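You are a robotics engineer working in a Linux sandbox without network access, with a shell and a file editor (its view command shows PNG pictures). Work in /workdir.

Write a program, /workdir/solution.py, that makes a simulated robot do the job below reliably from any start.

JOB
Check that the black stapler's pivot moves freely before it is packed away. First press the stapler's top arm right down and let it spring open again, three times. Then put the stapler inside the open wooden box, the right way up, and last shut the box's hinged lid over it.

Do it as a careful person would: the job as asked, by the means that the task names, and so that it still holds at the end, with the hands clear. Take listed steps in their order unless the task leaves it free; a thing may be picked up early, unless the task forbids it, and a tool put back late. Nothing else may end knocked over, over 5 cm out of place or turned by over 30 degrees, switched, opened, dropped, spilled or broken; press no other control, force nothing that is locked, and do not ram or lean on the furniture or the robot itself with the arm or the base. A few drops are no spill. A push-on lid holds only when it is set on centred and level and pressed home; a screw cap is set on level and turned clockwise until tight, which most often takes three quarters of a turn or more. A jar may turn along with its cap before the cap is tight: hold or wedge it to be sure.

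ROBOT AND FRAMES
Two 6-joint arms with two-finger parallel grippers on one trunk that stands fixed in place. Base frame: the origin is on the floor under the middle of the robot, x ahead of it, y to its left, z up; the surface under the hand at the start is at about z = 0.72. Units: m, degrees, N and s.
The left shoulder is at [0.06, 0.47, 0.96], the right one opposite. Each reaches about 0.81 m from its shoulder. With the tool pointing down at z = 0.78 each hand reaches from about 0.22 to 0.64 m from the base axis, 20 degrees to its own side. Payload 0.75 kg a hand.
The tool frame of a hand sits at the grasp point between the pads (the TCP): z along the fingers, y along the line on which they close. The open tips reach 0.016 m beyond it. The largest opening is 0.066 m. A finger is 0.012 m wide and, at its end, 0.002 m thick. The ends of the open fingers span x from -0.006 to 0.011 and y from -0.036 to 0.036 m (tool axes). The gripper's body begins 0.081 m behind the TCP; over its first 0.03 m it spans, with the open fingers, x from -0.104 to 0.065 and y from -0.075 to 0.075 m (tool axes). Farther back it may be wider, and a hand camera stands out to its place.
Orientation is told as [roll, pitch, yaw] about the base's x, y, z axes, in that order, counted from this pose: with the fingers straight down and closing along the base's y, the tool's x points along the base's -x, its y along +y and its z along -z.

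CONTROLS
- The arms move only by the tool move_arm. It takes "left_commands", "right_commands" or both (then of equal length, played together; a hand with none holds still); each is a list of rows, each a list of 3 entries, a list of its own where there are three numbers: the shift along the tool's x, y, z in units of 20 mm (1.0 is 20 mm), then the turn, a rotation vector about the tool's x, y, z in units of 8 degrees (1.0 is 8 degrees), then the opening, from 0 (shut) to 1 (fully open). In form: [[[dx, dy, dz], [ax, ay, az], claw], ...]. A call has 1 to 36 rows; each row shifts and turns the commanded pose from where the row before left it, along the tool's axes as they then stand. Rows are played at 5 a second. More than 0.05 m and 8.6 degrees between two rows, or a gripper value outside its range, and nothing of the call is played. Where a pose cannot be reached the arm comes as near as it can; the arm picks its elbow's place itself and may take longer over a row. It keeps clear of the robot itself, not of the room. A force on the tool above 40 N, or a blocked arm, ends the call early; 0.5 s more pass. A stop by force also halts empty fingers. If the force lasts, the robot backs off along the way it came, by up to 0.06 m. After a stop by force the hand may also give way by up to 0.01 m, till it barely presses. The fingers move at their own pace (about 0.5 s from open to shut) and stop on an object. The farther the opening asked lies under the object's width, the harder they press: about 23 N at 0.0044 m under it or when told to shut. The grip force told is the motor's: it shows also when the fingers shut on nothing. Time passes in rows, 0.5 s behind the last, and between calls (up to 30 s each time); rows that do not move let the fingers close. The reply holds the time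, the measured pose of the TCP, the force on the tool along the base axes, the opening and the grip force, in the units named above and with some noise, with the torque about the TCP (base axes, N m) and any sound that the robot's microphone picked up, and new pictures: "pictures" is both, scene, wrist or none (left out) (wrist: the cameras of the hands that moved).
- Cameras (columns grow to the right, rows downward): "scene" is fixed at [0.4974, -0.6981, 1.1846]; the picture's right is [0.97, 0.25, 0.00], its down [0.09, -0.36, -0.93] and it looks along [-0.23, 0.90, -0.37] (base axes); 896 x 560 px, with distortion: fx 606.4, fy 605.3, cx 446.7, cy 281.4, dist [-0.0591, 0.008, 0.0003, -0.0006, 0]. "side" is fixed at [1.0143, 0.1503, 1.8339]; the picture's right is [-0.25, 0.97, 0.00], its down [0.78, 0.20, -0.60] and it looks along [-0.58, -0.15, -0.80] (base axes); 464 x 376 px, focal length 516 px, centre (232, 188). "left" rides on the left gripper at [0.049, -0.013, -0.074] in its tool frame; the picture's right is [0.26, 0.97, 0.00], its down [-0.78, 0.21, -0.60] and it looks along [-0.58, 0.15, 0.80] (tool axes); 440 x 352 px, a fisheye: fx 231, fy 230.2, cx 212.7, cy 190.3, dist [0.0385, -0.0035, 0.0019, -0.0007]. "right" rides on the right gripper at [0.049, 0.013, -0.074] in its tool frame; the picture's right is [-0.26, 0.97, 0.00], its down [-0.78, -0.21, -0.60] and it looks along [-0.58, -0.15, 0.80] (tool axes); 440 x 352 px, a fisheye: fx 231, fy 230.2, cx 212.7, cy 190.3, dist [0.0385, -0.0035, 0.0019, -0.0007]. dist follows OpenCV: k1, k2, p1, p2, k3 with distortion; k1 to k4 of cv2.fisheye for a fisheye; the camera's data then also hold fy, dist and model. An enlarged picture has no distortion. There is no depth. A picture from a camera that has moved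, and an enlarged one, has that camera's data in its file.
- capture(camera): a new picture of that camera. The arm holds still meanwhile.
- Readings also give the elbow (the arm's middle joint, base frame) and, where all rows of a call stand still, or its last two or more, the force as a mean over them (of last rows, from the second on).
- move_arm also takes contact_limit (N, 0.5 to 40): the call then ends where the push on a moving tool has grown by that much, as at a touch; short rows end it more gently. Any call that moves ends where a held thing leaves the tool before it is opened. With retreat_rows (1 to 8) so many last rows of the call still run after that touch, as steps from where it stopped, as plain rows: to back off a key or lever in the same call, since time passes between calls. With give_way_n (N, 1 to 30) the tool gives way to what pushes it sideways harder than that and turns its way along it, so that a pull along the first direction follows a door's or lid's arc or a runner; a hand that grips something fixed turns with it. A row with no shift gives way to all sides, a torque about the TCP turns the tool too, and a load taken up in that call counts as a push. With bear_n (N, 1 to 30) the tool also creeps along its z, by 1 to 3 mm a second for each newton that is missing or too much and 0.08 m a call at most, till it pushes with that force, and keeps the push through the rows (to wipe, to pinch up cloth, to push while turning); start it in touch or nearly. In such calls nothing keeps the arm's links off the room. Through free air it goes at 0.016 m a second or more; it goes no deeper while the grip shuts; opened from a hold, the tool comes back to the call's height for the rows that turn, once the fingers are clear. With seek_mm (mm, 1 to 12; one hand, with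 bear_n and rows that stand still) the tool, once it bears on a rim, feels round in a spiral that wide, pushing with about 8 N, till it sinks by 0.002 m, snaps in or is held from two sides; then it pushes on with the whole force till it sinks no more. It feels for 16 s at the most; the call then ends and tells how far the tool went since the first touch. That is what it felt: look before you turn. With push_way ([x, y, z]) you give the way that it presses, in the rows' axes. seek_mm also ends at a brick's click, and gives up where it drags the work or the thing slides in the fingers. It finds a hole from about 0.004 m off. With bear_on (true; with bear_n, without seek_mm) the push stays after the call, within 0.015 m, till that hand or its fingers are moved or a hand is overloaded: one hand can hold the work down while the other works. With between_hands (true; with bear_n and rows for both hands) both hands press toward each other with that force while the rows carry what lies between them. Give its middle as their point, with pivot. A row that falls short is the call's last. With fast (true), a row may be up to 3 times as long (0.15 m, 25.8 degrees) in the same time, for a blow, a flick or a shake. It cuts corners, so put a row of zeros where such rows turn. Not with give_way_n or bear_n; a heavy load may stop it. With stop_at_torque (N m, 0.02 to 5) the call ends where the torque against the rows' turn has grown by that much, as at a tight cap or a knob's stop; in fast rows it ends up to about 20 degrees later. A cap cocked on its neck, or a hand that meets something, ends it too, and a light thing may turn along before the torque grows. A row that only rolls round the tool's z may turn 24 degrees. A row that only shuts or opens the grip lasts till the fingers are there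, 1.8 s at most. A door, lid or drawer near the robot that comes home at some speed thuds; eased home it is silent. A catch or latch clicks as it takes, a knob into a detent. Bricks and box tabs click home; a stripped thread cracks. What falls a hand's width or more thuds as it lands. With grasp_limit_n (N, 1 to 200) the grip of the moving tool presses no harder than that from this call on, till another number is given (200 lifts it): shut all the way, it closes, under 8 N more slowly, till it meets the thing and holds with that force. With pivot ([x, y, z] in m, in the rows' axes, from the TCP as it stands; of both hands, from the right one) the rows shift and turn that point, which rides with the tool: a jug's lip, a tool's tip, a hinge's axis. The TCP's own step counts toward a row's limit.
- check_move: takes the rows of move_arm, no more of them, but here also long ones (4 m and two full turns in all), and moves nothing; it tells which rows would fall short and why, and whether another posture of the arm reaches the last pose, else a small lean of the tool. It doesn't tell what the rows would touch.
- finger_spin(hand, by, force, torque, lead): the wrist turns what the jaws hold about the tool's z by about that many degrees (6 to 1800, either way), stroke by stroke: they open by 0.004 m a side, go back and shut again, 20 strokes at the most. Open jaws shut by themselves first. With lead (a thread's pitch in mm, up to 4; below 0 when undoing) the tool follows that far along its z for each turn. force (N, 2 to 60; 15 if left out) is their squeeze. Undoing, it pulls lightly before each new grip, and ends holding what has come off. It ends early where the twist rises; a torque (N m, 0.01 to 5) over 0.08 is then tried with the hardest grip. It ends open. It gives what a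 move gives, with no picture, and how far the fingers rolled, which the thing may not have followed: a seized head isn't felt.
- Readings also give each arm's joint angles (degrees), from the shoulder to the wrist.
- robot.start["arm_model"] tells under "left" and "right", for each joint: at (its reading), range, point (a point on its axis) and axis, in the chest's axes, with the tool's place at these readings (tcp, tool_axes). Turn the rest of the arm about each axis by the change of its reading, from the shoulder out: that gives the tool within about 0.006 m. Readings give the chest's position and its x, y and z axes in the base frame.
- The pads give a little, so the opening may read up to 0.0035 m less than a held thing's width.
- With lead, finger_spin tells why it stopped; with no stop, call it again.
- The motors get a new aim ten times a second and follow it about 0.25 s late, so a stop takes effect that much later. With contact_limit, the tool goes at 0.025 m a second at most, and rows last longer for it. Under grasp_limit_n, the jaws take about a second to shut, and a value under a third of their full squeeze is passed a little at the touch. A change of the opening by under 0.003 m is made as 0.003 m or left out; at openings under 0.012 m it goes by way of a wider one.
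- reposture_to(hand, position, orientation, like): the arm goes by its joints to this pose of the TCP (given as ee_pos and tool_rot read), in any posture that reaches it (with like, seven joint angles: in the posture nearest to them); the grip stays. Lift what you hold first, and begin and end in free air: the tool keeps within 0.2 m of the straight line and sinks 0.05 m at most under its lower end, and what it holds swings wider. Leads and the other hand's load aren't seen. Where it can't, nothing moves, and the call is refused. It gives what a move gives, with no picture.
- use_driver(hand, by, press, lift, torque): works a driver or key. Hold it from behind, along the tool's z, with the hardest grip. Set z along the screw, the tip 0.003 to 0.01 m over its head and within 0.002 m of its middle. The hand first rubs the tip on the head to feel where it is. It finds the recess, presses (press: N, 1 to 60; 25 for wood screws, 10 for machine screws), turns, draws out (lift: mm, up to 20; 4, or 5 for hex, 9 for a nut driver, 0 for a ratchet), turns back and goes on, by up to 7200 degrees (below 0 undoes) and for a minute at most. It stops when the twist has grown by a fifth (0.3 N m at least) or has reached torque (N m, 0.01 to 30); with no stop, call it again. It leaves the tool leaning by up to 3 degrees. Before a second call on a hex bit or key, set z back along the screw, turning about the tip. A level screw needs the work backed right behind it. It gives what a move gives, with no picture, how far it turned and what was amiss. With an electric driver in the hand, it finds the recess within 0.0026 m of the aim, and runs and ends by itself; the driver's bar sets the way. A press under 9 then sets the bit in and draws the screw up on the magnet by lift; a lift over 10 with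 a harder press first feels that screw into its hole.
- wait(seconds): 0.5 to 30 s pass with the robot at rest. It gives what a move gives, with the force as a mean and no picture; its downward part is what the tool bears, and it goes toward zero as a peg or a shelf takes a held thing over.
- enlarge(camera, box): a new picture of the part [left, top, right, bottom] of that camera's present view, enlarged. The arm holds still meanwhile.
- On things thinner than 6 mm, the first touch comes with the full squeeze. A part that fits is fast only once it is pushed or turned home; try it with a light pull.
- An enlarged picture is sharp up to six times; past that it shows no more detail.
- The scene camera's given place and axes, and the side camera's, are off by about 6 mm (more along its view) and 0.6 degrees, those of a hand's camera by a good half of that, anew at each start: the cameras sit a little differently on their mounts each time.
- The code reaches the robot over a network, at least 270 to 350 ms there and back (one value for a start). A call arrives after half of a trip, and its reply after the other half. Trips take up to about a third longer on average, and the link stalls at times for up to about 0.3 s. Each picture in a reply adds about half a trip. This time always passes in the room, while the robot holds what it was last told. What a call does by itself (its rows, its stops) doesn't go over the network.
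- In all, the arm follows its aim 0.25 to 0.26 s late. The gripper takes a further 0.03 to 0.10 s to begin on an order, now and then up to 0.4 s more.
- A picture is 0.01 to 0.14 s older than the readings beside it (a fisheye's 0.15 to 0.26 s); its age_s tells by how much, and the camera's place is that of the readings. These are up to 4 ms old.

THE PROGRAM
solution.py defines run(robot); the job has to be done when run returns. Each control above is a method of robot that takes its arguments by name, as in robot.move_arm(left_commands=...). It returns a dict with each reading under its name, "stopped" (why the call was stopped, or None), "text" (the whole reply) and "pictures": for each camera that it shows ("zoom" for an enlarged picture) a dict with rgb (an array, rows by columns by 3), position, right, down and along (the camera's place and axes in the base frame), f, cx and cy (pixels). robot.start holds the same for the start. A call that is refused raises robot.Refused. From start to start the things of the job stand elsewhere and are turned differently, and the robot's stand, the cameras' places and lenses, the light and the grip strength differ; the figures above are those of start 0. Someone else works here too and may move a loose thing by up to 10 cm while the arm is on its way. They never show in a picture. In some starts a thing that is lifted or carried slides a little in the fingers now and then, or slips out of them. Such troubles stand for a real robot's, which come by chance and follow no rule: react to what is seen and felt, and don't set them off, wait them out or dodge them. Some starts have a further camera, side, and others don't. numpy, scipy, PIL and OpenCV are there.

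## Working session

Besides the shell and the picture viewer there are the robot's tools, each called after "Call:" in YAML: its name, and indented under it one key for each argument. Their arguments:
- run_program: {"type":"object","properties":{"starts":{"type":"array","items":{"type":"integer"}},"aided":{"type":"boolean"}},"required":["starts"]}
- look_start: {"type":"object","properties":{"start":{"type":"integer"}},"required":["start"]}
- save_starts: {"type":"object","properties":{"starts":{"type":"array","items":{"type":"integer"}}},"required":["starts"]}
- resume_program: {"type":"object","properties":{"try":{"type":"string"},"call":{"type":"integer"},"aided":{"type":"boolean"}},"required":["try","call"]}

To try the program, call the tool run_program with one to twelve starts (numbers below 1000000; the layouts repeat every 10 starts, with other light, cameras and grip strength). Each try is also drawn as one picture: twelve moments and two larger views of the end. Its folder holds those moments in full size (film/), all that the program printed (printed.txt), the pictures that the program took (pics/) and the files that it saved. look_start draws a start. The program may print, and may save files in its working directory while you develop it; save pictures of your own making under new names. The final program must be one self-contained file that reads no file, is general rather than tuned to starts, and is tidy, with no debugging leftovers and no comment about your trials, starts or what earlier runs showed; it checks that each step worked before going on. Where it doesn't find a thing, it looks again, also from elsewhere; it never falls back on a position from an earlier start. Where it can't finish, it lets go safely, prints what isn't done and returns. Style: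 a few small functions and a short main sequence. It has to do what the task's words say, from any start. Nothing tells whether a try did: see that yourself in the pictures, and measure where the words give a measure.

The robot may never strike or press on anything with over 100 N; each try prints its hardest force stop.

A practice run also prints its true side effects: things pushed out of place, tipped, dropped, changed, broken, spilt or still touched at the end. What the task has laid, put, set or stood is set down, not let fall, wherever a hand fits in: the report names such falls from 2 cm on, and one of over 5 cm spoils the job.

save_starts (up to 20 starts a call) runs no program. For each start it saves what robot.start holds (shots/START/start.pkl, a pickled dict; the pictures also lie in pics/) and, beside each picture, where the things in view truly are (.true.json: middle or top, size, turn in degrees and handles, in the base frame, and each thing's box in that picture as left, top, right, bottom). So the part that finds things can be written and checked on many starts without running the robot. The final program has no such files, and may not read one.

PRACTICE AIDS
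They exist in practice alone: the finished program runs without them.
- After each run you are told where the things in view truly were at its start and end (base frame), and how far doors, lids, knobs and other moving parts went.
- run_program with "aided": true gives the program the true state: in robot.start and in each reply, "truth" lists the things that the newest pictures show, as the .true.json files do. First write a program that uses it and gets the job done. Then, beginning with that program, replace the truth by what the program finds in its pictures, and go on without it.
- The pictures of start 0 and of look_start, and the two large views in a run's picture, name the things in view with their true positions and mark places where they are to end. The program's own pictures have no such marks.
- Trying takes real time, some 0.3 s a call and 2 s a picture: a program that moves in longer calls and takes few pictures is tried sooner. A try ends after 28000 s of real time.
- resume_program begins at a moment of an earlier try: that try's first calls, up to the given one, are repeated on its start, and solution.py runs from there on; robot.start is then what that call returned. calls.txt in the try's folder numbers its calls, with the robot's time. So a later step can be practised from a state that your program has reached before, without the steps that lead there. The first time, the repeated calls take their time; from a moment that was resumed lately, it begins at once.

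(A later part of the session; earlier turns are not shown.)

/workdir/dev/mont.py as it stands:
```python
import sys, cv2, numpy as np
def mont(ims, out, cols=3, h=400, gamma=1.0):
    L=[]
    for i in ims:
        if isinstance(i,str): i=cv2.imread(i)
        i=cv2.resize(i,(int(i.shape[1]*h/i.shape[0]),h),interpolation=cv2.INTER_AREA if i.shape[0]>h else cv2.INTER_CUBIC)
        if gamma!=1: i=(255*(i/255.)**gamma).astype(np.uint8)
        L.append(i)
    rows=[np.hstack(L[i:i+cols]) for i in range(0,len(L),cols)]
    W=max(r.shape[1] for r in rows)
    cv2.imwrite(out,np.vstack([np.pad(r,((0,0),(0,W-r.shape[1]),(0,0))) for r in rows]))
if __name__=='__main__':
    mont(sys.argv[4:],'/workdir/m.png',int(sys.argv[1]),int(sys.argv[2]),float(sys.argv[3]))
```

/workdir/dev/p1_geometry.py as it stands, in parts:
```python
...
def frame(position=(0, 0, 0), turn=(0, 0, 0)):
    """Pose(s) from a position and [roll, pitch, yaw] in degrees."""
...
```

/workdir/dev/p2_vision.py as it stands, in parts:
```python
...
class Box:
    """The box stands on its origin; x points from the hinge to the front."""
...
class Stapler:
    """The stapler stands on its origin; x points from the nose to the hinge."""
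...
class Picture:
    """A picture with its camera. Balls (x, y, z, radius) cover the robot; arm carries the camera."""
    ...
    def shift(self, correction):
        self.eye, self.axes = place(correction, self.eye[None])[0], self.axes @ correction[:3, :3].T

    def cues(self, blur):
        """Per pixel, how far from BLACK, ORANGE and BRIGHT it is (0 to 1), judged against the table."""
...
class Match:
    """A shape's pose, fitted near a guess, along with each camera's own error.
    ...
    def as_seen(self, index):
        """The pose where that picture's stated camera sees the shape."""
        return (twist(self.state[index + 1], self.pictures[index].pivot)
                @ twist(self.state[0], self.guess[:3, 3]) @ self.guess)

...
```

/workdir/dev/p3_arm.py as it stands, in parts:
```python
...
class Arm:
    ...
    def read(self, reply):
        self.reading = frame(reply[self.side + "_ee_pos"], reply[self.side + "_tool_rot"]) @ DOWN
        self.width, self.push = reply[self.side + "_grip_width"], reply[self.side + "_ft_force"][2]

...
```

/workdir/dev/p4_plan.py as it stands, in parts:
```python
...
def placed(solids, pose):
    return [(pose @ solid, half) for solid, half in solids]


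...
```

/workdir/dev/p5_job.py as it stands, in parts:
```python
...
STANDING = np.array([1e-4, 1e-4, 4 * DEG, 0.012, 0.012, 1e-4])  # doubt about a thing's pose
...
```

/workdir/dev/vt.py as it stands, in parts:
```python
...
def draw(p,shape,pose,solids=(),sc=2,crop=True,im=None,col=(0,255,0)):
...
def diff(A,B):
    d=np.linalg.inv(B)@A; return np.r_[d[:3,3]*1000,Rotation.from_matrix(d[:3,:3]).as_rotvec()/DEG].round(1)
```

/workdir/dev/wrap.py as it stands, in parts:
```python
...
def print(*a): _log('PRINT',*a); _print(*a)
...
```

```bash
cd /workdir; cat dev/p3_arm.py dev/p4_plan.py
```

```text
# ---------------------------------------------------------------- arms

class Arm:
    """One arm: what it can reach, and moves to true poses in spite of its soft joints."""
    LINK, HAND, SPAN = 0.303, 0.2, 0.594

    def __init__(self, robot, side):
        self.robot, self.side = robot, side
        self.shoulder = np.array([0.06, 0.47 if side == "left" else -0.47, 0.96])
        self.error = np.zeros(6)  # true pose against read pose, in the wrist's axes
        self.doubt = np.repeat((3 * DEG, 0.005), 3)
        self.read(robot.start)
        self.command, self.opening = self.reading, OPEN
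        self.load = None  # pose of the held stapler in the tool frame

    def read(self, reply):
        self.reading = frame(reply[self.side + "_ee_pos"], reply[self.side + "_tool_rot"]) @ DOWN
        self.width, self.push = reply[self.side + "_grip_width"], reply[self.side + "_ft_force"][2]

    def posture(self, position, pointing):
        """Elbow, wrist, and the tool's axes when the wrist is not rolled."""
        wrist = position - self.HAND * pointing
        out = wrist - self.shoulder
        bend = np.sqrt(np.maximum(self.LINK ** 2 - length(out) ** 2 / 4, 0))
        elbow = self.shoulder + out / 2 + bend[..., None] * unit(np.cross(out, np.cross(UP, out)))
        across = unit(np.cross(wrist - elbow, pointing))
        return elbow, wrist, np.stack([np.cross(across, pointing), across, pointing], -1)

    def axes(self, poses):
        return self.posture(poses[..., :3, 3], poses[..., :3, 2])[2]

    def roll(self, poses):
        turn = self.axes(poses).swapaxes(-1, -2) @ poses[..., :3, :3]
        return np.arctan2(turn[..., 1, 0], turn[..., 0, 0]) / DEG

    def corrected(self, poses, sign=1):
        """The true poses for read ones; with sign -1, the other way round."""
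        motion = sign * self.error.reshape(2, 3) @ self.axes(poses).swapaxes(-1, -2)
        return twist(motion.reshape(poses.shape[:-2] + (6,)), poses[..., :3, 3]) @ poses

    @property
    def pose(self):
        return self.corrected(self.reading)

    @property
    def lag(self):
        """How far the command is ahead of the hand."""
        return untwist(self.command @ np.linalg.inv(self.reading), self.reading[:3, 3])

    def learn(self, seen_error):
        """Takes in that the hand's camera saw things turned and shifted by that much."""
        self.error -= (seen_error.reshape(2, 3) @ self.axes(self.reading)).ravel()
        self.doubt = np.maximum(0.6 * self.doubt, np.repeat((1.5 * DEG, 0.003), 3))

    def balls(self, poses, opening, load=None):
        """Centres and radii of balls that fill hand, load and arm at these poses."""
        hand = hand_balls(opening)
        if load is not None:
            hand = np.vstack([hand, np.column_stack([place(load, Stapler.BALLS[:, :3]), Stapler.BALLS[:, 3]])])
        elbow, wrist, _ = self.posture(poses[..., :3, 3], poses[..., :3, 2])
        links = [end + np.linspace(0.2, 1, 6)[:, None] * (elbow[..., None, :] - end)
                 for end in (wrist[..., None, :], self.shoulder)]
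        return np.concatenate([place(poses, hand[:, :3]), *links], -2), np.r_[hand[:, 3], [0.035] * 12]

    def strain(self, poses):
        """How near the poses lie to the joints' limits; over 1 is too near."""
        poses = self.corrected(poses, -1)
        elbow, wrist, axes = self.posture(poses[..., :3, 3], poses[..., :3, 2])
        span, sideways = length(wrist - self.shoulder), unit(np.cross(UP, wrist - self.shoulder))
        pitch = angle(unit(wrist - elbow), poses[..., :3, 2])
        degrees = np.min([pitch - 15, 121 - pitch, 95 - angle(sideways, axes[..., 1]),
                          166 - np.abs(self.roll(poses))], axis=0)
        return np.exp((span - self.SPAN) / 0.011) + np.exp((0.22 - span) / 0.02) + np.exp(-degrees / 4)

    def risk(self, poses, solids, opening=OPEN, load=None, skip=0, room=0.007):
        """Strain, plus how near the hand (from ball skip on) comes to things; over 1 is too near."""
        centres, radii = self.balls(poses, opening, load)
        gaps = distance(centres[..., skip:-6, :], [SHELF, *solids]) - radii[skip:-6]
        body = slice(FINGER_BALLS, len(hand_balls(opening)))
        headroom = centres[..., body, 2] - radii[body] - CLUTTER
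        return self.strain(poses) + np.exp((room - np.minimum(gaps.min(-1), headroom.min(-1))) / 0.008)

    def way(self, knots, goal, count):
        """Poses along straight legs through the knots; the hand leans out where it must to reach."""
        ends = np.array([self.pose, goal])
        run = np.r_[0, np.cumsum(length(np.diff(knots, axis=0)) + 1e-6)]
        steps = np.linspace(0, run[-1], count)
        position = np.column_stack([np.interp(steps, run, column) for column in knots.T])
        blend = np.interp(steps, run[[1, -2]], (0, 1))
        pointing = unit(ends[0, :3, 2] + blend[:, None] * (ends[1] - ends[0])[:3, 2])
        limit = np.maximum(length(ends[:, :3, 3] - self.HAND * ends[:, :3, 2] - self.shoulder), self.SPAN - 0.04)
        for _ in range(12):
            out = position - self.HAND * pointing - self.shoulder
            span = np.minimum(length(out), np.interp(blend, (0, 1), limit))
            pointing = unit(position - self.shoulder - unit(out) * span[:, None])
        poses = frame(position, np.outer(np.interp(blend, (0, 1), self.roll(ends)), UP))
        poses[:, :3, :3] = self.posture(position, pointing)[2] @ poses[:, :3, :3]
        return poses

    def route(self, goal, solids):
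        """The knots of a short way that keeps well clear of the solids and ends going down."""
        start, end = self.pose[:3, 3], goal[:3, 3]
        aside, best = unit(np.cross(UP, end - start)), (np.inf, None)
        for height, detour in grid((0, 0.88, 0.92, 0.97, 1.02, 1.06), (0, -0.06, 0.06, -0.13, 0.13, -0.2, 0.2)):
            first, last = (np.r_[point[:2], max(point[2], height)] for point in (start, end + 0.015 * UP))
            for share in (0.5,) if detour == 0 else (0.25, 0.5, 0.75):
                knots = np.array([start, first, first + share * (last - first) + detour * aside, last, end])
                cost = length(np.diff(knots, axis=0)).sum()
                if cost < best[0]:
                    risks = self.risk(self.way(knots, goal, 30), solids, self.width, self.load, room=0.022)
                    cost += np.maximum(risks - np.linspace(risks[0], risks[-1], 30), 0).max() + 0.3 * risks.mean()
                    best = min(best, (cost, knots), key=lambda entry: entry[0])
        return best[1]

    def play(self, poses, openings, step=0.03):
        """Commands the poses in turn, in rows no longer than step; tells why the arm was stopped, if it was."""
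        rows = []
        for pose, opening in zip(poses, np.broadcast_to(openings, len(poses))):
            turn = Rotation.from_matrix(self.command[:3, :3].T @ pose[:3, :3]).as_rotvec()
            shift = local(self.command, pose[None, :3, 3])[0]
            count = int(max(length(shift) / step, length(turn) / (8 * DEG))) + 1
            rows += [[(Rotation.from_rotvec(-turn * index / count).apply(shift) / count / 0.02).tolist(),
                      (turn / count / (8 * DEG)).tolist(), float(opening / OPEN)] for index in range(count)]
            self.command, self.opening = pose, opening
        for first in range(0, len(rows), 36):
            reply = self.robot.move_arm(**{self.side + "_commands": rows[first:first + 36]}, pictures="none")
            self.read(reply)
            if reply["stopped"]:
                self.command = self.reading
                return reply["stopped"]
        return None

    def move(self, poses, opening=None, step=0.012, lead=np.zeros(6)):
        """Goes through true poses, with the commands ahead of them by lead."""
        aims = [twist(lead, pose[:3, 3]) @ self.corrected(pose, -1) for pose in poses]
        reason = self.play(aims, self.opening if opening is None else opening, step)
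        if self.load is not None and self.width < 0.02:
            self.load = None
            raise Trouble("the stapler slipped out of the fingers")
        if reason:
            raise Trouble(f"the {self.side} arm was stopped: {reason}")

    def settle(self, goal, within=0.003):
        """Makes up for what the hand falls short, till it is at the goal."""
        for _ in range(4):
            off = (self.pose - goal)[:3, 3]
            if length(off * (1, 1, 1 if off[2] > 0 else 0.5)) < within and apart(self.pose, goal) < 3 * within:
                return
            self.move([goal], lead=self.lag * (off[2] * self.lag[5] < 2e-5))

    def travel(self, goal, solids, opening=None):
        """Goes through free air to about the goal."""
        knots, step = self.route(goal, solids), 0.03 if self.load is None else 0.02
        turn = np.ptp(self.roll(np.array([self.pose, goal])))
        count = int(length(np.diff(knots, axis=0)).sum() / step + turn / 8) + 3
        self.move([*raised(self.way(knots, goal, count)[1:-1], 0.01), goal], opening, 0.04)

    def grip(self, opening):
        self.play([self.command] * 2, opening)


# ---------------------------------------------------------------- plans

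HOVER = 0.085  # how far above a grip the hand stops to look
LET_GO = 0.045  # the opening that frees the stapler


def placed(solids, pose):
    return [(pose @ solid, half) for solid, half in solids]


def grips():
    """Hand poses on the stapler's top arm, in its frame, and how awkward each is."""
    along, pitch, flip = grid((-0.015, 0, 0.015), range(-35, 36, 5), (0, 180)).T
    poses = frame(np.outer(along, (1, 0, -0.12)) + (0, 0, 0.045), np.outer(pitch, (0, 1, 0)))
    return poses @ frame(turn=np.outer(flip, UP)) @ DOWN, 0.1 * (pitch / 30) ** 2 + 0.15 * (along / 0.015) ** 2


def berths():
    """Poses for the stapler in the box's frame, and how awkward each is."""
    x, y, tilt, yaw, flip = grid((0, 0.006, 0.013, 0.02), (-0.008, 0, 0.008), (-7, 0, 7), range(-16, 17, 8), (-90, 90)).T
    poses = frame(np.column_stack([x, y, Box.FLOOR + 0.001 * np.abs(tilt)]), np.column_stack([0 * x, tilt, yaw + flip]))
    gaps = distance(place(poses, Stapler.BALLS[:, :3]), Box().body[1:]) - Stapler.BALLS[:, 3]
    return poses, np.exp((0.007 - gaps.min(1)) / 0.008) + 0.04 * np.abs(tilt)


def column_risk(arm, poses, solids, opening=OPEN):
    """The risk of coming straight down to the poses from the height of a look."""
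    column = np.array([raised(poses, height) for height in (0, HOVER / 2, HOVER)])
    risks = arm.strain(column).max(0)
    near = risks < 3
    risks[near] = arm.risk(column[:, near], solids, opening).max(0)
    return risks


def plan_transfer(arm, source, targets, target_costs, solids):
    """(cost, grip, target) for the best way to take the stapler from source to one of the targets."""
    poses, costs = grips()
    costs = costs + column_risk(arm, source @ poses, solids + placed(Stapler().solids, source))
    best = np.argsort(costs)[:40]
    totals = costs[best, None] + target_costs + column_risk(arm, targets @ poses[best, None], solids, LET_GO)
    grip, target = np.unravel_index(totals.argmin(), totals.shape)
    return totals.min(), poses[best[grip]], targets[target]


PRESS_SPOT = np.array([-0.046, 0, 0.059])


def plan_press(arm, stapler_pose, solids):
    """(cost, pose to look from, pose that touches the top arm), both in the stapler's frame."""
    poses, costs = grips()
    touches = poses.copy()
    touches[:, :3, 3] = PRESS_SPOT - 0.016 * poses[:, :3, 2]
    costs = (costs + column_risk(arm, stapler_pose @ poses, solids)
             + column_risk(arm, raised(stapler_pose @ touches, -0.02), solids, 0.01))
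    return costs.min(), raised(poses[costs.argmin()], HOVER), touches[costs.argmin()]


LID_ANGLES = np.array([104, 90, 75, 60, 45, 30, 20, 12, 5])
LID_OPENINGS = np.interp(LID_ANGLES, (18, 50, 80, 104), (OPEN, 0.04, 0.04, OPEN))


def lid_sweeps():
    """Ways in the box's frame that take the lid's edge between the fingers from open to shut.

    Each has two poses that lead in, one for each of LID_ANGLES, and one that slides the finger out.
    """
    along, first, last, slant, flip = grid((-0.075, -0.045, 0.045, 0.075), (-10, 5, 20, 32), (20, 35, 50, 62),
                                           range(-45, 46, 15), (-90, 90)).T[..., None]
    lean = last + (first - last) * LID_ANGLES / Box.LID_OPEN
    hand = frame(turn=np.stack(np.broadcast_arrays(slant, lean, 0), -1)) @ frame(turn=flip[..., None] * UP) @ DOWN
    skew = (lean + LID_ANGLES - 90) * DEG
    tip = np.broadcast_arrays(0.12 - LID_OPENINGS * np.maximum(np.sin(skew), 0), along,
                              -LID_OPENINGS / 2 * np.cos(skew) * LID_ANGLES / Box.LID_OPEN)
    lids = np.array([Box.lid_frame(degrees) for degrees in LID_ANGLES])
    forward = hand[..., :3, 1] * np.sign(hand[..., :1, 1])
    hand[..., :3, 3] = (place(lids, np.stack(tip, -1)[..., None, :])[..., 0, :]
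                        - forward * LID_OPENINGS[:, None] / 2 - 0.016 * hand[..., :3, 2])
    back = unit(UP - hand[:, :1, :3, 2])
    sweeps = np.concatenate([frame(back * [[0.06], [0.03]]) @ hand[:, :1], hand, frame((0.04, 0, 0.008)) @ hand[:, -1:]], 1)
    return sweeps, (0.1 * (slant / 30) ** 2 + 0.2 * ((last - 60) / 20) ** 2 + 0.05 * ((first - 5) / 20) ** 2
                    + 0.05 * (along / 0.075) ** 2)[:, 0]


def plan_lid(arm, box_pose):
    """(cost, sweep in the box's frame) for the best way to shut the lid."""
    sweeps, costs = lid_sweeps()
    costs = costs + arm.strain(box_pose @ sweeps).max(1)
    best = np.argsort(costs)[:200]
    poses, box = box_pose @ sweeps[best], Box()
    lids = box_pose @ np.array([Box(degrees).lid[0][0] for degrees in LID_ANGLES])
    costs = costs[best] + np.maximum(
        arm.risk(poses[:, :3], placed(box.solids, box_pose), room=0).max(1),
        arm.risk(poses[:, 2:-1], placed(box.body, box_pose) + [(lids, box.lid[0][1])], skip=FINGER_BALLS).max(1))
    return costs.min(), sweeps[best[costs.argmin()]]


def plan_view(arm, point, solids, facing=None):
    """(cost, pose) for a slanting look at the point through the hand's camera, square to facing if given."""
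    bearing, away, height = grid(range(0, 360, 20), (0.12, 0.18), (0.93, 1.0)).T
    poses = (frame((*point[:2], 0), np.outer(bearing, UP))
             @ frame(np.column_stack([-away, 0 * away, height]), (0, -12, 0)) @ DOWN)
    eyes = place(poses, np.array([(0.049, 0, -0.074)]))[:, 0]
    costs = arm.risk(poses, solids, load=arm.load, room=0.025) + [hidden(point[None], eye, [SHELF, *solids])[0] for eye in eyes]
    costs += 0.3 * (height - away) if facing is None else np.abs(poses[:, :3, 0] @ facing) + height - away - 0.75
    return costs.min(), poses[costs.argmin()]
```

```bash
cd /workdir; cat dev/p5_job.py; cat dev/wrap.py; cat dev/lg.sh; cat dev/see.py; cat dev/vt.py
```

```text
# ---------------------------------------------------------------- the work cell

STANDING = np.array([1e-4, 1e-4, 4 * DEG, 0.012, 0.012, 1e-4])  # doubt about a thing's pose
HELD = np.repeat((5 * DEG, 0.007), 3)
HALF_TURN = frame(turn=(0, 0, 180))


class Thing:
    def __init__(self, name, shape):
        self.name, self.shape, self.pose = name, shape, None

    @property
    def solids(self):
        return [] if self.pose is None else placed(self.shape.solids, self.pose)


class Cell:
    """The robot, and what it knows of box and stapler."""

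    def __init__(self, robot):
        self.robot = robot
        self.arms = [Arm(robot, side) for side in ("left", "right")]
        self.fixed = [camera for camera in ("scene", "side") if camera in robot.start["pictures"]]
        self.box, self.stapler = Thing("box", Box()), Thing("stapler", Stapler())
        self.presses = 0

    @property
    def holder(self):
        return next((arm for arm in self.arms if arm.load is not None), None)

    def obstacles(self, thing=None):
        """The solids of all that stands on the table, but for that thing."""
        things = [self.box] if self.holder else [self.box, self.stapler]
        return [solid for other in things if other is not thing for solid in other.solids]

    def picture(self, camera, data=None):
        data = data or self.robot.capture(camera=camera)["pictures"][camera]
        carrier, cover = None, []
        for arm in self.arms:
            centres, radii = arm.balls(arm.pose, arm.width)
            if camera == arm.side:
                carrier = arm
                cover.append(np.column_stack([centres, radii + 0.004])[:FINGER_BALLS])
            else:
                cover.append(np.column_stack([centres, radii + 0.012]))
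        return Picture(data, np.vstack(cover), carrier)

    def pictures(self, *arms):
        return [self.picture(camera) for camera in self.fixed + [arm.side for arm in arms]]

    def accept(self, thing, match):
        """Takes over the thing's pose, and what it tells about the cameras."""
        thing.pose = match.pose
        for picture, error, count, score in zip(match.pictures, match.state[1:], match.counts, match.scores):
            if count > 40 and score > 0.5:
                picture.shift(np.linalg.inv(twist(error, picture.pivot)))
                picture.doubt = 0.3 * picture.doubt
                if picture.arm:
                    picture.arm.learn(error)

    def find(self, thing, pictures, reach=0.14):
        """Finds the thing within reach of where it was last; tells whether it did."""
        spots, solids = grid(np.arange(0.18, 0.85, 0.012), np.arange(-0.6, 0.6, 0.012), [TABLE]), self.obstacles(thing)
        candidates = []
        if thing.pose is not None:
            spots, candidates = spots[length((spots - thing.pose[:3, 3])[:, :2]) < reach], [upright(thing.pose)]
        if thing is self.stapler:
            spots[distance(spots + 0.003 * UP, solids) < 0, 2] += Box.FLOOR
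            spots = spots[distance(spots + 0.02 * UP, solids) > 0.01]
        elif self.holder:
            solids = placed(Stapler().solids, self.holder.pose @ self.holder.load)
        candidates += [pose for pose in guesses(thing.shape, pictures, spots, solids)
                       if thing.pose is None or apart(pose, thing.pose) > 0.015]
        matches = [Match(thing.shape, pose, pictures, STANDING, solids) for pose in candidates]
        matches = [match for match in matches if match.score > 0.5 and match.evidence > 10]
        if matches:
            self.accept(thing, max(matches, key=lambda match: match.evidence + (
                0 if thing.pose is None else 6 * match.pose[:3, 0] @ thing.pose[:3, 0])))
        return bool(matches)

    def park(self, arm):
        """Takes the hand up and to its own side, out of the fixed cameras' way."""
        goals = frame(grid((0.2, 0.3), arm.shoulder[1] * np.array([0.6, 0.85, 1.2, 1.4]), [1.06])) @ DOWN
        middle = np.mean([thing.pose[:3, 3] for thing in (self.box, self.stapler) if thing.pose is not None]
                         or [(0.45, 0, TABLE)], axis=0)
        sight = np.vstack([np.linspace(self.robot.start["pictures"][camera]["position"], middle, 30)
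                           for camera in self.fixed])
        clear = length(arm.balls(goals, OPEN)[0][:, :, None] - sight).min((1, 2))
        costs = arm.strain(goals) - np.minimum(clear, 0.2) + 0.1 * length(goals[:, :3, 3] - arm.pose[:3, 3])
        if apart(arm.pose, goals[costs.argmin()]) > 0.06:
            arm.travel(goals[costs.argmin()], self.obstacles())

    def choose(self, plan, limit):
        """The arm with the cheapest plan, and that plan; the other arm makes room."""
        (cost, *best), arm = min(((plan(arm), arm) for arm in self.arms), key=lambda entry: entry[0][0])
        if cost > limit:
            raise Trouble("there is no room or reach for it")
        for other in self.arms:
            if other is not arm:
                self.park(other)
        return arm, *best

    def view(self, point, facing=None):
        """Pictures from all cameras, after one hand has gone to look at the point."""
        arm, pose = self.choose(lambda arm: plan_view(arm, point + 0.05 * UP, self.box.solids, facing)
                                if arm.load is None else (np.inf, None), 5)
        arm.travel(pose, self.obstacles(), OPEN)
        return self.pictures(arm)

    def search(self, thing, pictures):
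        """Finds the thing anywhere on the table, if need be by looking from elsewhere."""
        points = [] if thing.pose is None else [thing.pose[:3, 3]]
        points += list(grid((0.33, 0.55), (0.25, 0, -0.25), [TABLE]))
        while not self.find(thing, pictures, 1.5):
            if not points:
                raise Trouble(f"the {thing.name} is not to be found")
            pictures = self.view(points.pop(0))
        return pictures

    def survey(self, pictures):
        """Finds box and stapler anew, and makes sure which end of the stapler is its nose."""
        pictures, stapler = self.search(self.box, pictures), self.stapler
        if self.holder:
            return
        pictures = self.search(stapler, pictures)
        for second_look in (False, True):
            ends = [Match(stapler.shape, stapler.pose @ turn, pictures, STANDING, self.box.solids)
                    for turn in (np.eye(4), HALF_TURN)]
            self.accept(stapler, max(ends, key=lambda match: match.evidence))
            if second_look or abs(ends[0].evidence - ends[1].evidence) > 20:
                return
            pictures = self.view(stapler.pose[:3, 3], stapler.pose[:3, 0])

    def hover(self, arm, thing, relative):
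        """Brings the hand to a pose in the thing's frame, and looks whether the thing is still there."""
        for _ in range(3):
            before = thing.pose
            arm.travel(before @ relative, self.obstacles(), OPEN if arm.load is None else None)
            pictures = self.pictures(arm)
            if not self.find(thing, pictures):
                raise Trouble(f"the {thing.name} is not to be seen")
            if apart(before, thing.pose) > 0.035:
                raise Trouble(f"the {thing.name} has moved")
            if apart(arm.pose, thing.pose @ relative) < 0.02:
                break
        return pictures

    def withdraw(self):
        """Lifts the hands off whatever they were at."""
        for arm in self.arms:
            if arm.pose[2, 3] < 0.86:
                if arm.load is None:
                    arm.grip(max(arm.opening, LET_GO))
                arm.move([raised(arm.pose, 0.88 - arm.pose[2, 3])])
            self.park(arm)


# ---------------------------------------------------------------- the job

def press_once(arm, touch):
    """Pushes the top arm down till it stands hard, and lifts the fingers off it."""
    arm.move([raised(touch, 0.025)], 0.01, 0.02)
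    arm.settle(raised(touch, 0.014))
    lead, heights, pushes, stalled = arm.lag, [], [], False
    for depth in np.arange(0.004, 0.055, 0.0035):
        arm.move([raised(touch, -depth)], step=0.006, lead=lead)
        heights.append((arm.pose - touch)[2, 3])
        pushes.append(arm.push)
        stalled = pushes[-1] - pushes[0] > 11 and heights[-2] - heights[-1] < 0.0015
        if stalled or heights[-1] < -0.028:
            break
    arm.move([raised(touch, 0.045)])
    if not stalled or heights[-1] > -0.005:
        raise Trouble("the stapler's arm was not felt to go right down")


def test_pivot(cell):
    stapler = cell.stapler
    arm, look, touch = cell.choose(lambda arm: plan_press(arm, stapler.pose, cell.box.solids), 5)
    while True:
        pictures = cell.hover(arm, stapler, look)
        sprung, shut = (Match(Stapler(pressed), stapler.pose, pictures, STANDING, cell.box.solids).evidence
                        for pressed in (0, Stapler.TRAVEL))
        if shut > sprung + 10:
            raise Trouble("the stapler's arm does not spring open")
        if cell.presses == 3:
            return
        press_once(arm, stapler.pose @ touch)
        cell.presses += 1


def pick_up(cell, arm, grip):
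    stapler = cell.stapler
    cell.hover(arm, stapler, raised(grip, HOVER))
    arm.settle(raised(stapler.pose @ grip, 0.045))
    before = stapler.pose
    if not cell.find(stapler, [cell.picture(arm.side)], 0.03) or apart(before, stapler.pose) > 0.015:
        raise Trouble("the stapler is not under the hand")
    arm.move([raised(stapler.pose @ grip, 0.015)], lead=arm.lag)
    arm.settle(stapler.pose @ grip)
    arm.grip(0)
    if not 0.025 < arm.width < 0.04:
        raise Trouble("the fingers did not close on the stapler")
    arm.load = np.linalg.inv(arm.pose) @ stapler.pose
    arm.load[1, 3] = 0
    arm.move([raised(arm.pose, HOVER)], step=0.01)


def check_load(cell, arm, pictures):
    """Measures how the stapler now sits in the fingers."""
    match = Match(cell.stapler.shape, arm.pose @ arm.load, pictures, HELD, cell.box.solids)
    if match.score > 0.45:
        cell.accept(cell.stapler, match)
        arm.load = np.linalg.inv(arm.pose) @ match.pose


def set_down(cell, arm, target):
    goal = target @ np.linalg.inv(arm.load)
    arm.settle(raised(goal, HOVER - 0.01), 0.004)
    arm.move([raised(goal, 0.02)], step=0.01, lead=arm.lag * (arm.lag[5] < 0))
    arm.settle(raised(goal, 0.01))
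    arm.settle(raised(goal, -0.001))
    arm.load, cell.stapler.pose = None, target
    arm.grip(LET_GO)
    arm.move([raised(goal, HOVER + 0.02)])


def best_berth(cell, arm):
    """Where in the box the held stapler is best put."""
    poses, costs = berths()
    costs += column_risk(arm, cell.box.pose @ poses @ np.linalg.inv(arm.load), cell.box.solids, LET_GO)
    return poses[costs.argmin()]


def is_packed(cell):
    corners = local(cell.box.pose, place(cell.stapler.pose, Stapler.BALLS[:, :3]))
    return not cell.holder and np.all(np.abs(corners[:, :2]) < Box.INNER)


def pack_stapler(cell):
    box, stapler, (poses, costs) = cell.box, cell.stapler, berths()
    if is_packed(cell):
        return
    if not cell.holder:
        arm, grip, _ = cell.choose(lambda arm: plan_transfer(arm, stapler.pose, box.pose @ poses, costs, box.solids), 6)
        pick_up(cell, arm, grip)
    arm = cell.holder
    check_load(cell, arm, cell.hover(arm, box, raised(best_berth(cell, arm) @ np.linalg.inv(arm.load), HOVER)))
    set_down(cell, arm, box.pose @ best_berth(cell, arm))
    arm.grip(OPEN)
    pictures = cell.pictures(arm)
    if not (cell.find(box, pictures) and cell.find(stapler, pictures) and is_packed(cell)):
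        raise Trouble("the stapler is not seen to stand in the box")


def shut_lid(cell):
    box = cell.box
    arm, sweep = cell.choose(lambda arm: plan_lid(arm, box.pose), 4)
    cell.hover(arm, box, sweep[0])
    sweep = box.pose @ sweep
    arm.settle(sweep[0], 0.005)
    arm.move(sweep[1:-3], [OPEN, *LID_OPENINGS[:-2]], 0.007)
    arm.settle(sweep[-3])
    arm.move(sweep[-2:], step=0.004, lead=arm.lag)
    box.shape = Box(0)
    arm.move([raised(sweep[-1], 0.08)])
    cell.park(arm)
    if not cell.find(box, cell.pictures()):
        box.shape = Box()
        raise Trouble("the lid is not seen to be shut")


def run(robot):
    cell = Cell(robot)
    cell.survey([cell.picture(camera, robot.start["pictures"][camera]) for camera in cell.fixed])
    for step in (test_pivot, pack_stapler, shut_lid):
        for attempt in range(4):
            try:
                if attempt:
                    cell.withdraw()
                    cell.survey(cell.pictures())
                step(cell)
                break
            except Trouble as trouble:
                print(step.__name__, trouble)
        else:
            return


# ======== dev wrapper (not part of the final program)
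import pickle, time, traceback
np.set_printoptions(precision=4, suppress=True, linewidth=220)
_T=[]; _P=[]; _S={'r':None,'n':0,'truth':{}}
def _log(*a): _T.append(' '.join(str(x) for x in a))
def _d(A,B):
    return np.r_[(A-B)[:3,3]*1000,Rotation.from_matrix(A[:3,:3]@B[:3,:3].T).as_rotvec()/DEG].round(1)
def _p(A): return np.r_[A[:3,3].round(4),Rotation.from_matrix(A[:3,:3]).as_euler('xyz',degrees=True).round(1)]
class _Rec:
    def __init__(s,r): s.r=r; s.start=r.start; _S['r']=r.start
    def __getattr__(s,n):
        if n=='Refused': return s.r.Refused
        def f(**k):
            r=getattr(s.r,n)(**k); _S['r']=r if 'left_ee_pos' in r else _S['r']; _S['n']+=1
            for line in r['text'].split('\n'):
                if 'heard' in line or 'short' in line: _log('   !!',line[:200])
            if r.get('pictures'): _P.append((_S['n'],{a:b for a,b in r.items()}))
            t=r.get('truth'); t=t.get('things',t) if isinstance(t,dict) else t
            if t and n=='capture' and k['camera'] in('left','right'):
                _log('   truth',[(x['name'],x.get('centre'),x.get('yaw'),x.get('tilt')) for x in t if x['name'] in('stapler','block box','stapler arm') and 'centre' in x])
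            return r
        return f
_play=Arm.play
def play(s,poses,op,step=0.03,**k):
    import inspect
    why=_play(s,poses,op,step,**k); st=[f.function for f in inspect.stack(0)[1:5] if f.function not in('move','f','<lambda>')][:2]
    _log(f"{_S['n']:3d} t={_S['r']['clock']:.0f} {s.side[0]} {'<'.join(st)} at",s.pose[:3,3].round(4),'lag',_d(s.reading,poses[-1]),'F',_S['r'][s.side+'_ft_force'],'w',s.width,'span',round(length(s.reading[:3,3]-.2*s.reading[:3,2]-s.shoulder),3),why or '')
    return why
Arm.play=play
_set=Arm.settle
def settle(s,goal,*a,**k):
    _set(s,goal,*a,**k); _log('      settled',_d(s.pose,goal))
Arm.settle=settle
_M=Match.__init__; _ML=[]
def minit(s,*a,**k):
    _M(s,*a,**k); _ML.append(s)
Match.__init__=minit
_PI=Picture.__init__; _PL=[]
def pinit(s,*a,**k):
    _PI(s,*a,**k); s.n=_S['n']
Picture.__init__=pinit
_acc=Cell.accept
def accept(s,thing,m):
    _PL.append((_S['n'],thing.name,getattr(m.shape,'lid_angle',None),[(p.n,p.data,p.eye,p.axes,p.covered,m.as_seen(i)) for i,p in enumerate(m.pictures)],m.solids))
    _acc(s,thing,m)
    _log(f"{_S['n']:3d} SEE {thing.name}",_p(m.pose),m.scores.round(2),m.counts,'ev',round(m.evidence),'others',[(round(x.evidence),round(apart(x.pose,m.pose)*1000)) for x in _ML if x is not m and x.shape is m.shape and x.pictures is m.pictures][:6],*[(p.arm.error*np.repeat((1/DEG,1000),3)).round(1) for p in m.pictures if p.arm])
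    _ML.clear()
Cell.accept=accept
_run=run; _print=print
def print(*a): _log('PRINT',*a); _print(*a)
def run(robot):
    try: _run(_Rec(robot))
    except Exception: _log(traceback.format_exc()); _print(traceback.format_exc()[-900:])
    open('log.txt','w').write('\n'.join(_T)+'\n'); pickle.dump((_P,_PL),open('log.pkl','wb'))
# lg.sh run from to
awk -v a=$2 -v b=$3 '{ if ($1 ~ /^[0-9]+$/) n=$1; if (n>=a && n<=b) print }' runs/$1*/log.txt | sed 's/  */ /g; s/\[ /[/g; s/ \]/]/g; s/, None, None//' | cut -c1-${4:-200}
# usage: see.py run  n1,n2,...   (SEE lines, drawn with their fit)  or cN (raw capture number N)
exec(open('/workdir/dev/vt.py').read())
P,PL=pickle.load(open(glob.glob(f'runs/{sys.argv[1]}*')[0]+'/log.pkl','rb')); ims=[]
for w in sys.argv[2].split(','):
    if w[0]=='c':
        for n,r in P:
            if n==int(w[1:]): ims+=[(255*(x['rgb'][...,::-1]/255.)**.75).astype(np.uint8) for x in r['pictures'].values()]
        continue
    for n,name,ang,pics,sol in PL:
        if n==int(w.rstrip('w')):
            for k,data,eye,axes,cov,T in pics:
                if w[-1]=='w' and data.get('model')!='fisheye': continue
                p=Picture(data,np.zeros((0,4))); p.eye,p.axes,p.covered=eye,axes,cov
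                im=cv2.resize((255*(data['rgb'][...,::-1]/255.)**.75).astype(np.uint8),None,fx=2,fy=2,interpolation=cv2.INTER_CUBIC)
                cs=cv2.findContours(cv2.resize(cov,None,fx=2,fy=2),cv2.RETR_LIST,cv2.CHAIN_APPROX_NONE)[0]; cv2.drawContours(im,cs,-1,(255,128,0),1)
                ims.append(draw(p,Stapler() if ang is None else Box(ang),T,sol,2,data.get('model')!='fisheye',im))
mont(ims,'m.png',int(sys.argv[3]) if len(sys.argv)>3 else 4,int(sys.argv[4]) if len(sys.argv)>4 else 400)
import sys,glob,pickle,json,time; sys.path.insert(0,'/workdir/dev')
for f in ('p1_geometry','p2_vision','p3_arm','p4_plan','p5_job'): exec(open(f'/workdir/dev/{f}.py').read())
from mont import mont
np.set_printoptions(precision=4, suppress=True, linewidth=200)
def tthing(things,name):
    for t in things:
        if t['name']==name and 'centre' in t: return t
def tpose(t): return frame((*t['centre'][:2],t['foot_top_z'][0]),(0,0,t['yaw']))
LAY={}
for s in range(20):
    for f in glob.glob(f'/workdir/shots/{s}/pics/*.true.json'):
        th=json.load(open(f))['things']
        for n in('stapler','block box'):
            if tthing(th,n): LAY[s%10,n]=tpose(tthing(th,n))
def tool(r,side): return frame(r[side+'_ee_pos'],r[side+'_tool_rot'])@DOWN
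def cell_of(r):
    class R: start=r
    return Cell(R)
def pic(r,cam): return cell_of(r).picture(cam,r['pictures'][cam])
def draw(p,shape,pose,solids=(),sc=2,crop=True,im=None,col=(0,255,0)):
    P,N,S=p.profiles(shape,pose,np.array([-.0006,0,.0006]),solids)
    if im is None: im=cv2.resize(p.data['rgb'][...,::-1],None,fx=sc,fy=sc,interpolation=cv2.INTER_CUBIC)
    if not len(P): return im
    u,v=p.project(P); u=(u+.5)*sc-.5; v=(v+.5)*sc-.5
    for a,b,s in zip(u,v,S.max(1)): cv2.circle(im,(int(a*8),int(b*8)),10,col if s>.5 else (0,0,255),-1,cv2.LINE_AA,3)
    if crop:
        c=int(u.mean()),int(v.mean()); h=int(max(np.ptp(u),np.ptp(v))*.62)+10
        im=cv2.getRectSubPix(im,(2*h,2*h),c)
    return im
def diff(A,B):
    d=np.linalg.inv(B)@A; return np.r_[d[:3,3]*1000,Rotation.from_matrix(d[:3,:3]).as_rotvec()/DEG].round(1)
```

```bash
cd /workdir; export OMP_NUM_THREADS=1 OPENBLAS_NUM_THREADS=1; ls runs; python3 dev/see.py 008_start5 c73,c74,c75 3 500; cp m.png m1.png; python3 dev/see.py 008_start6 c92,c93,c94 3 500; sh dev/lg.sh 008_start5 60 90
```

```text
002_start6
003_start2
004_start0
004_start1
004_start2
004_start3
004_start5
004_start8
006_start1
007_start1
008_start0
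008_start5
008_start6
 61 t=105 l travel<hover at [0.472 -0.0594 0.863] lag [1.9 0.5 1.7 0. 0.1 0.4] F [-2.5, 3.1, 2.7] w 0.0348 span 0.576 
 truth [('stapler arm', [0.482, -0.056, 0.862]), ('stapler', [0.482, -0.058, 0.837], -19.0, 7), ('block box', [0.482, -0.061, 0.754], -117.0, 0)]
 64 SEE box [0.4756 -0.0604 0.72 0. 0. -116.9] [0.72 0.77 0.53] [204 143 50] ev 160 others [(159, 2), (-25, 149)] [-0.1 1.3 -3.4 8.6 -3.7 0.5]
 64 SEE stapler [0.4771 -0.0563 0.8211 1.8 -5.6 -19.8] [0.35 0.51 0.64] [43 45 84] ev 39 others [] [-0. 1.4 -3.6 8.2 -3.8 0.6]
 65 t=110 l settle<settle at [0.4695 -0.0618 0.8532] lag [2.4 0.4 1.3 0.4 0.4 0.2] F [2.7, -4.4, 3.6] w 0.0348 span 0.572 
 settled [0.3 -0.4 -0.6 0.4 0.4 -0.3]
 66 t=112 l set_down<pack_stapler at [0.4688 -0.0608 0.7976] lag [2. 1.1 0.3 0.4 0.1 0.2] F [0.3, -0.4, 2.9] w 0.0348 span 0.567 
 67 t=113 l settle<settle at [0.4677 -0.0594 0.7853] lag [0.5 3.2 -3. 0.8 0.2 0.3] F [-12.3, 20.6, 4.9] w 0.0348 span 0.567 
 68 t=114 l settle<settle at [0.4686 -0.0635 0.7884] lag [0.1 1.2 -3.2 0.7 0.2 0.1] F [-8.8, 15.1, 3.1] w 0.0348 span 0.57 
 settled [-0.5 -2.1 -0.3 -0.2 0.2 -0.2]
 69 t=115 l settle<settle at [0.4691 -0.0616 0.7783] lag [0. -0. 0.8 0.3 0. 0.1] F [-6.5, 8.6, 4.9] w 0.0348 span 0.57 
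 settled [-0.1 -0.2 0.6 0.3 0.2 0.1]
 70 t=117 l grip<set_down at [0.4699 -0.0629 0.7788] lag [0.8 -1.3 1.3 0.1 -0.1 0.1] F [-13.3, 21.5, 6.4] w 0.0449 span 0.571 
 71 t=120 l set_down<pack_stapler at [0.4676 -0.0573 0.8529] lag [-1.4 4.1 -31. 2.3 1.4 -0.1] F [0.9, -2.1, -8.3] w 0.0449 span 0.574 
 72 t=121 l grip<pack_stapler at [0.4678 -0.0572 0.8558] lag [-1.2 4.2 -28.1 2.3 1.3 0.1] F [0.5, 0.7, -8.6] w 0.0658 span 0.574 
 truth [('stapler arm', [0.483, -0.063, 0.767]), ('stapler', [0.482, -0.062, 0.742], -17.0, 0), ('block box', [0.482, -0.061, 0.754], -117.0, 0)]
 75 SEE box [0.4747 -0.0603 0.72 0. 0. -117.1] [0.78 0.77 0.65] [232 155 123] ev 225 others [(224, 1), (205, 5), (9, 46), (-63, 88), (221, 2), (-82, 119)] [0.1 1.4 -3.6 9. -4.1 0.8]
PRINT pack_stapler the stapler is not seen to stand in the box
 76 t=129 l grip<withdraw at [0.4681 -0.0577 0.8599] lag [-0.7 3.2 -23.3 1.9 1. 0.2] F [4.0, -6.1, -6.7] w 0.0658 span 0.575 
 77 t=130 l withdraw<run at [0.4665 -0.056 0.8655] lag [-1.5 1.8 -14.5 1.2 0.7 -0.2] F [-7.6, 12.6, -4.1] w 0.0658 span 0.577 
 79 t=140 l travel<park at [0.2014 0.2809 1.0575] lag [1.5 -1. -2.3 0.4 -0. -0.2] F [7.1, -10.4, 5.5] w 0.0658 span 0.384 
 81 SEE box [0.4727 -0.0596 0.72 0. 0. -117.] [0.78 0.78] [228 190] ev 197 others [(196, 4), (187, 12), (-37, 83)]
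 82 t=155 r travel<view at [0.4439 -0.2358 0.9373] lag [-0.5 1.9 7.3 0.5 -0.4 -0.1] F [2.9, 2.5, 7.1] w 0.0661 span 0.455 
 truth [('stapler arm', [0.483, -0.063, 0.767]), ('stapler', [0.482, -0.062, 0.742], -17.0, 0), ('block box', [0.482, -0.061, 0.754], -117.0, 0)]
 86 t=169 r travel<park at [0.3016 -0.2802 1.0585] lag [1.6 1.8 -1.5 0.2 0.6 -0.1] F [10.9, 6.2, 7.2] w 0.0661 span 0.429 
 87 t=177 l travel<view at [0.421 0.4046 0.9342] lag [1. -1.1 4.4 -0.7 -0.8 -0.3] F [1.6, 0.1, 6.6] w 0.0658 span 0.42 
 truth [('stapler arm', [0.483, -0.063, 0.767]), ('stapler', [0.482, -0.062, 0.742], -17.0, 0), ('block box', [0.482, -0.061, 0.754], -117.0, 0)]
```

View /workdir/m1.png

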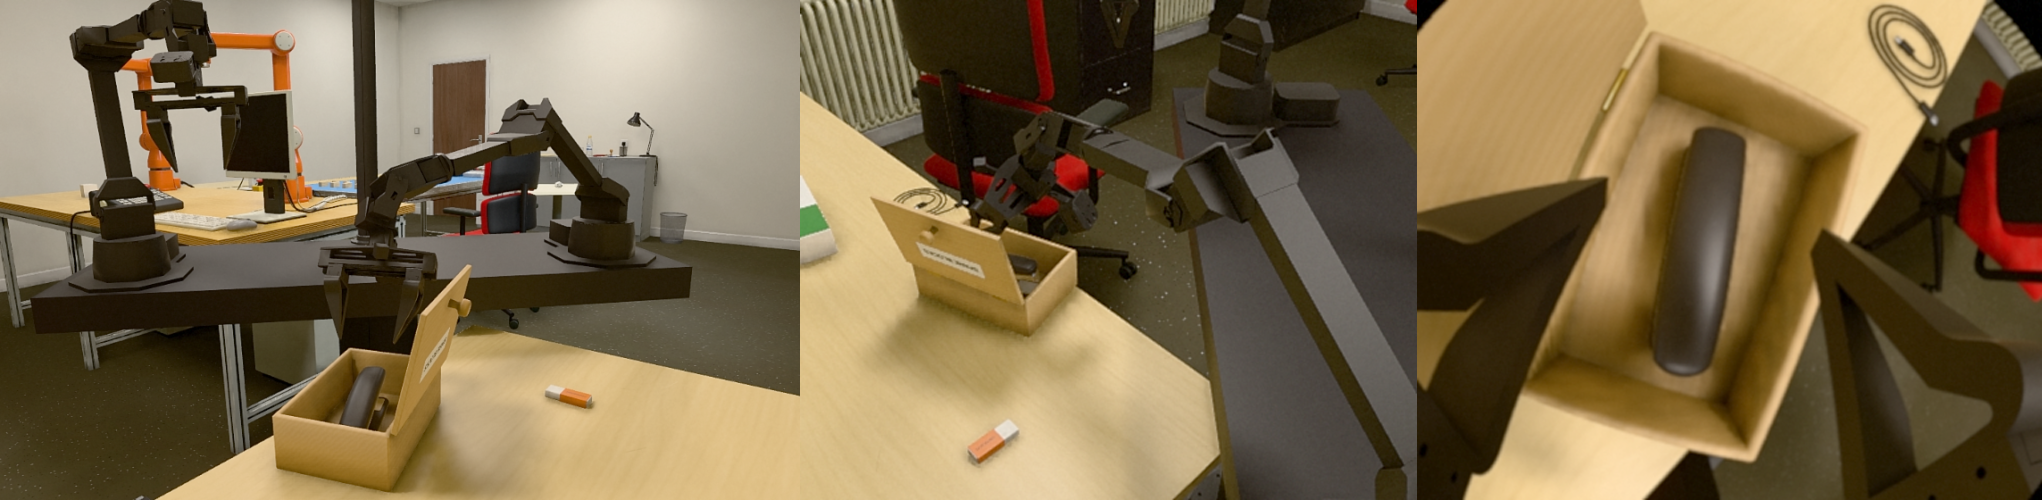

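View /workdir/m.png

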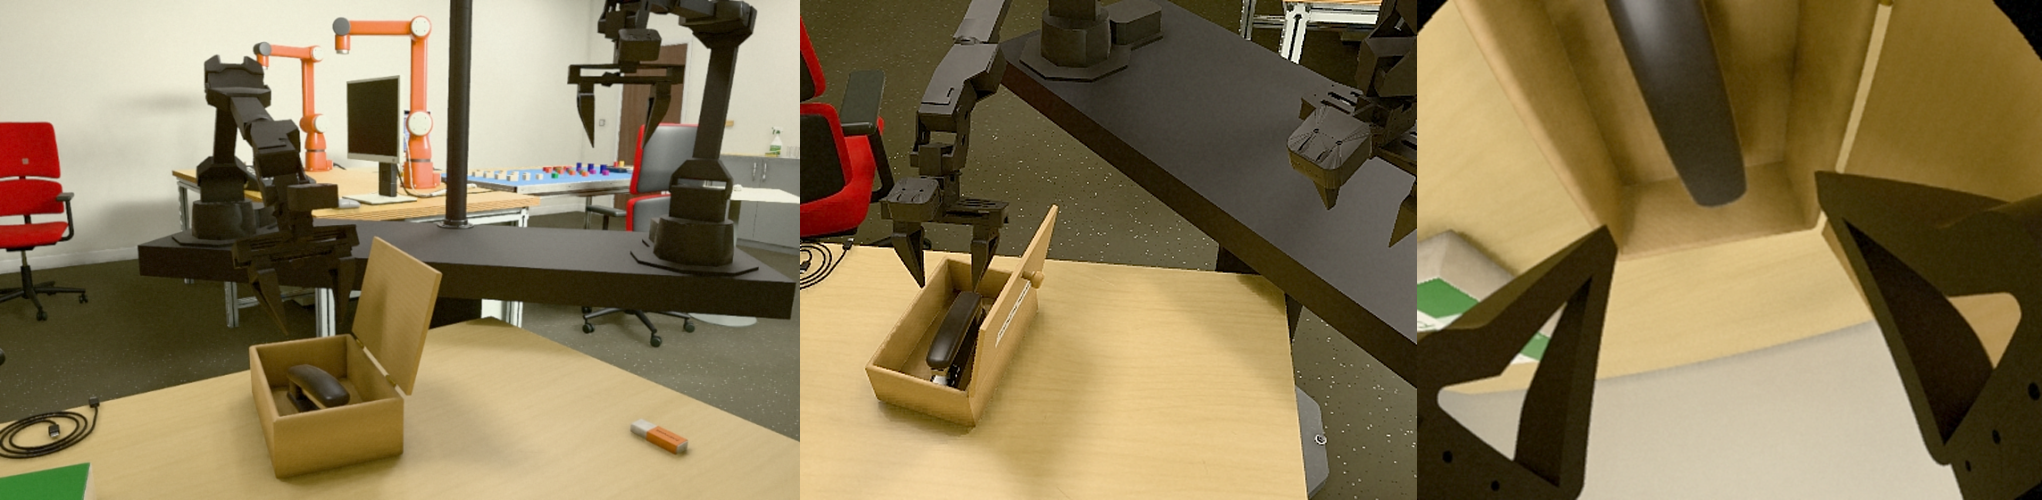

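```bash
cd /workdir; export OMP_NUM_THREADS=1 OPENBLAS_NUM_THREADS=1; cat > dev/t13.py <<'E'
exec(open('/workdir/dev/vt.py').read())
P,PL=pickle.load(open('runs/008_start5/log.pkl','rb'))
n,name,ang,pics,sol=[x for x in PL if x[0]==75][0]
ps=[]
for k,data,eye,axes,cov,T in pics:
    p=Picture(data,np.zeros((0,4))); p.eye,p.axes,p.covered=eye,axes,cov
    p.shift(np.linalg.inv(T@np.linalg.inv(frame((.482,-.061,.72),(0,0,-117)))))
    p.pivot=p.eye; p.doubt*=.3
    ps.append(p)
B=placed(Box().solids,frame((.482,-.061,.72),(0,0,-117)))
g=frame((.482,-.062,.7265),(0,0,-17))
m=Match(Stapler(),g,ps,STANDING,B)
print(m.scores,m.counts,m.score,m.evidence,diff(m.pose,g))
ims=[draw(p,Stapler(),m.as_seen(i),B) for i,p in enumerate(ps)]
ims+=[cv2.cvtColor((np.nan_to_num(ps[2].cues(.1)[...,0])*255).astype(np.uint8),cv2.COLOR_GRAY2BGR)]
mont(ims,'m.png',4,450)
E
python3 dev/t13.py
```

```text
[0.3837 0.4394 0.36  ] [ 49  32 121] 0.3764736781684166 15.318458846101278 [ 0.  -1.2  0.   0.   0.  -0.2]
```

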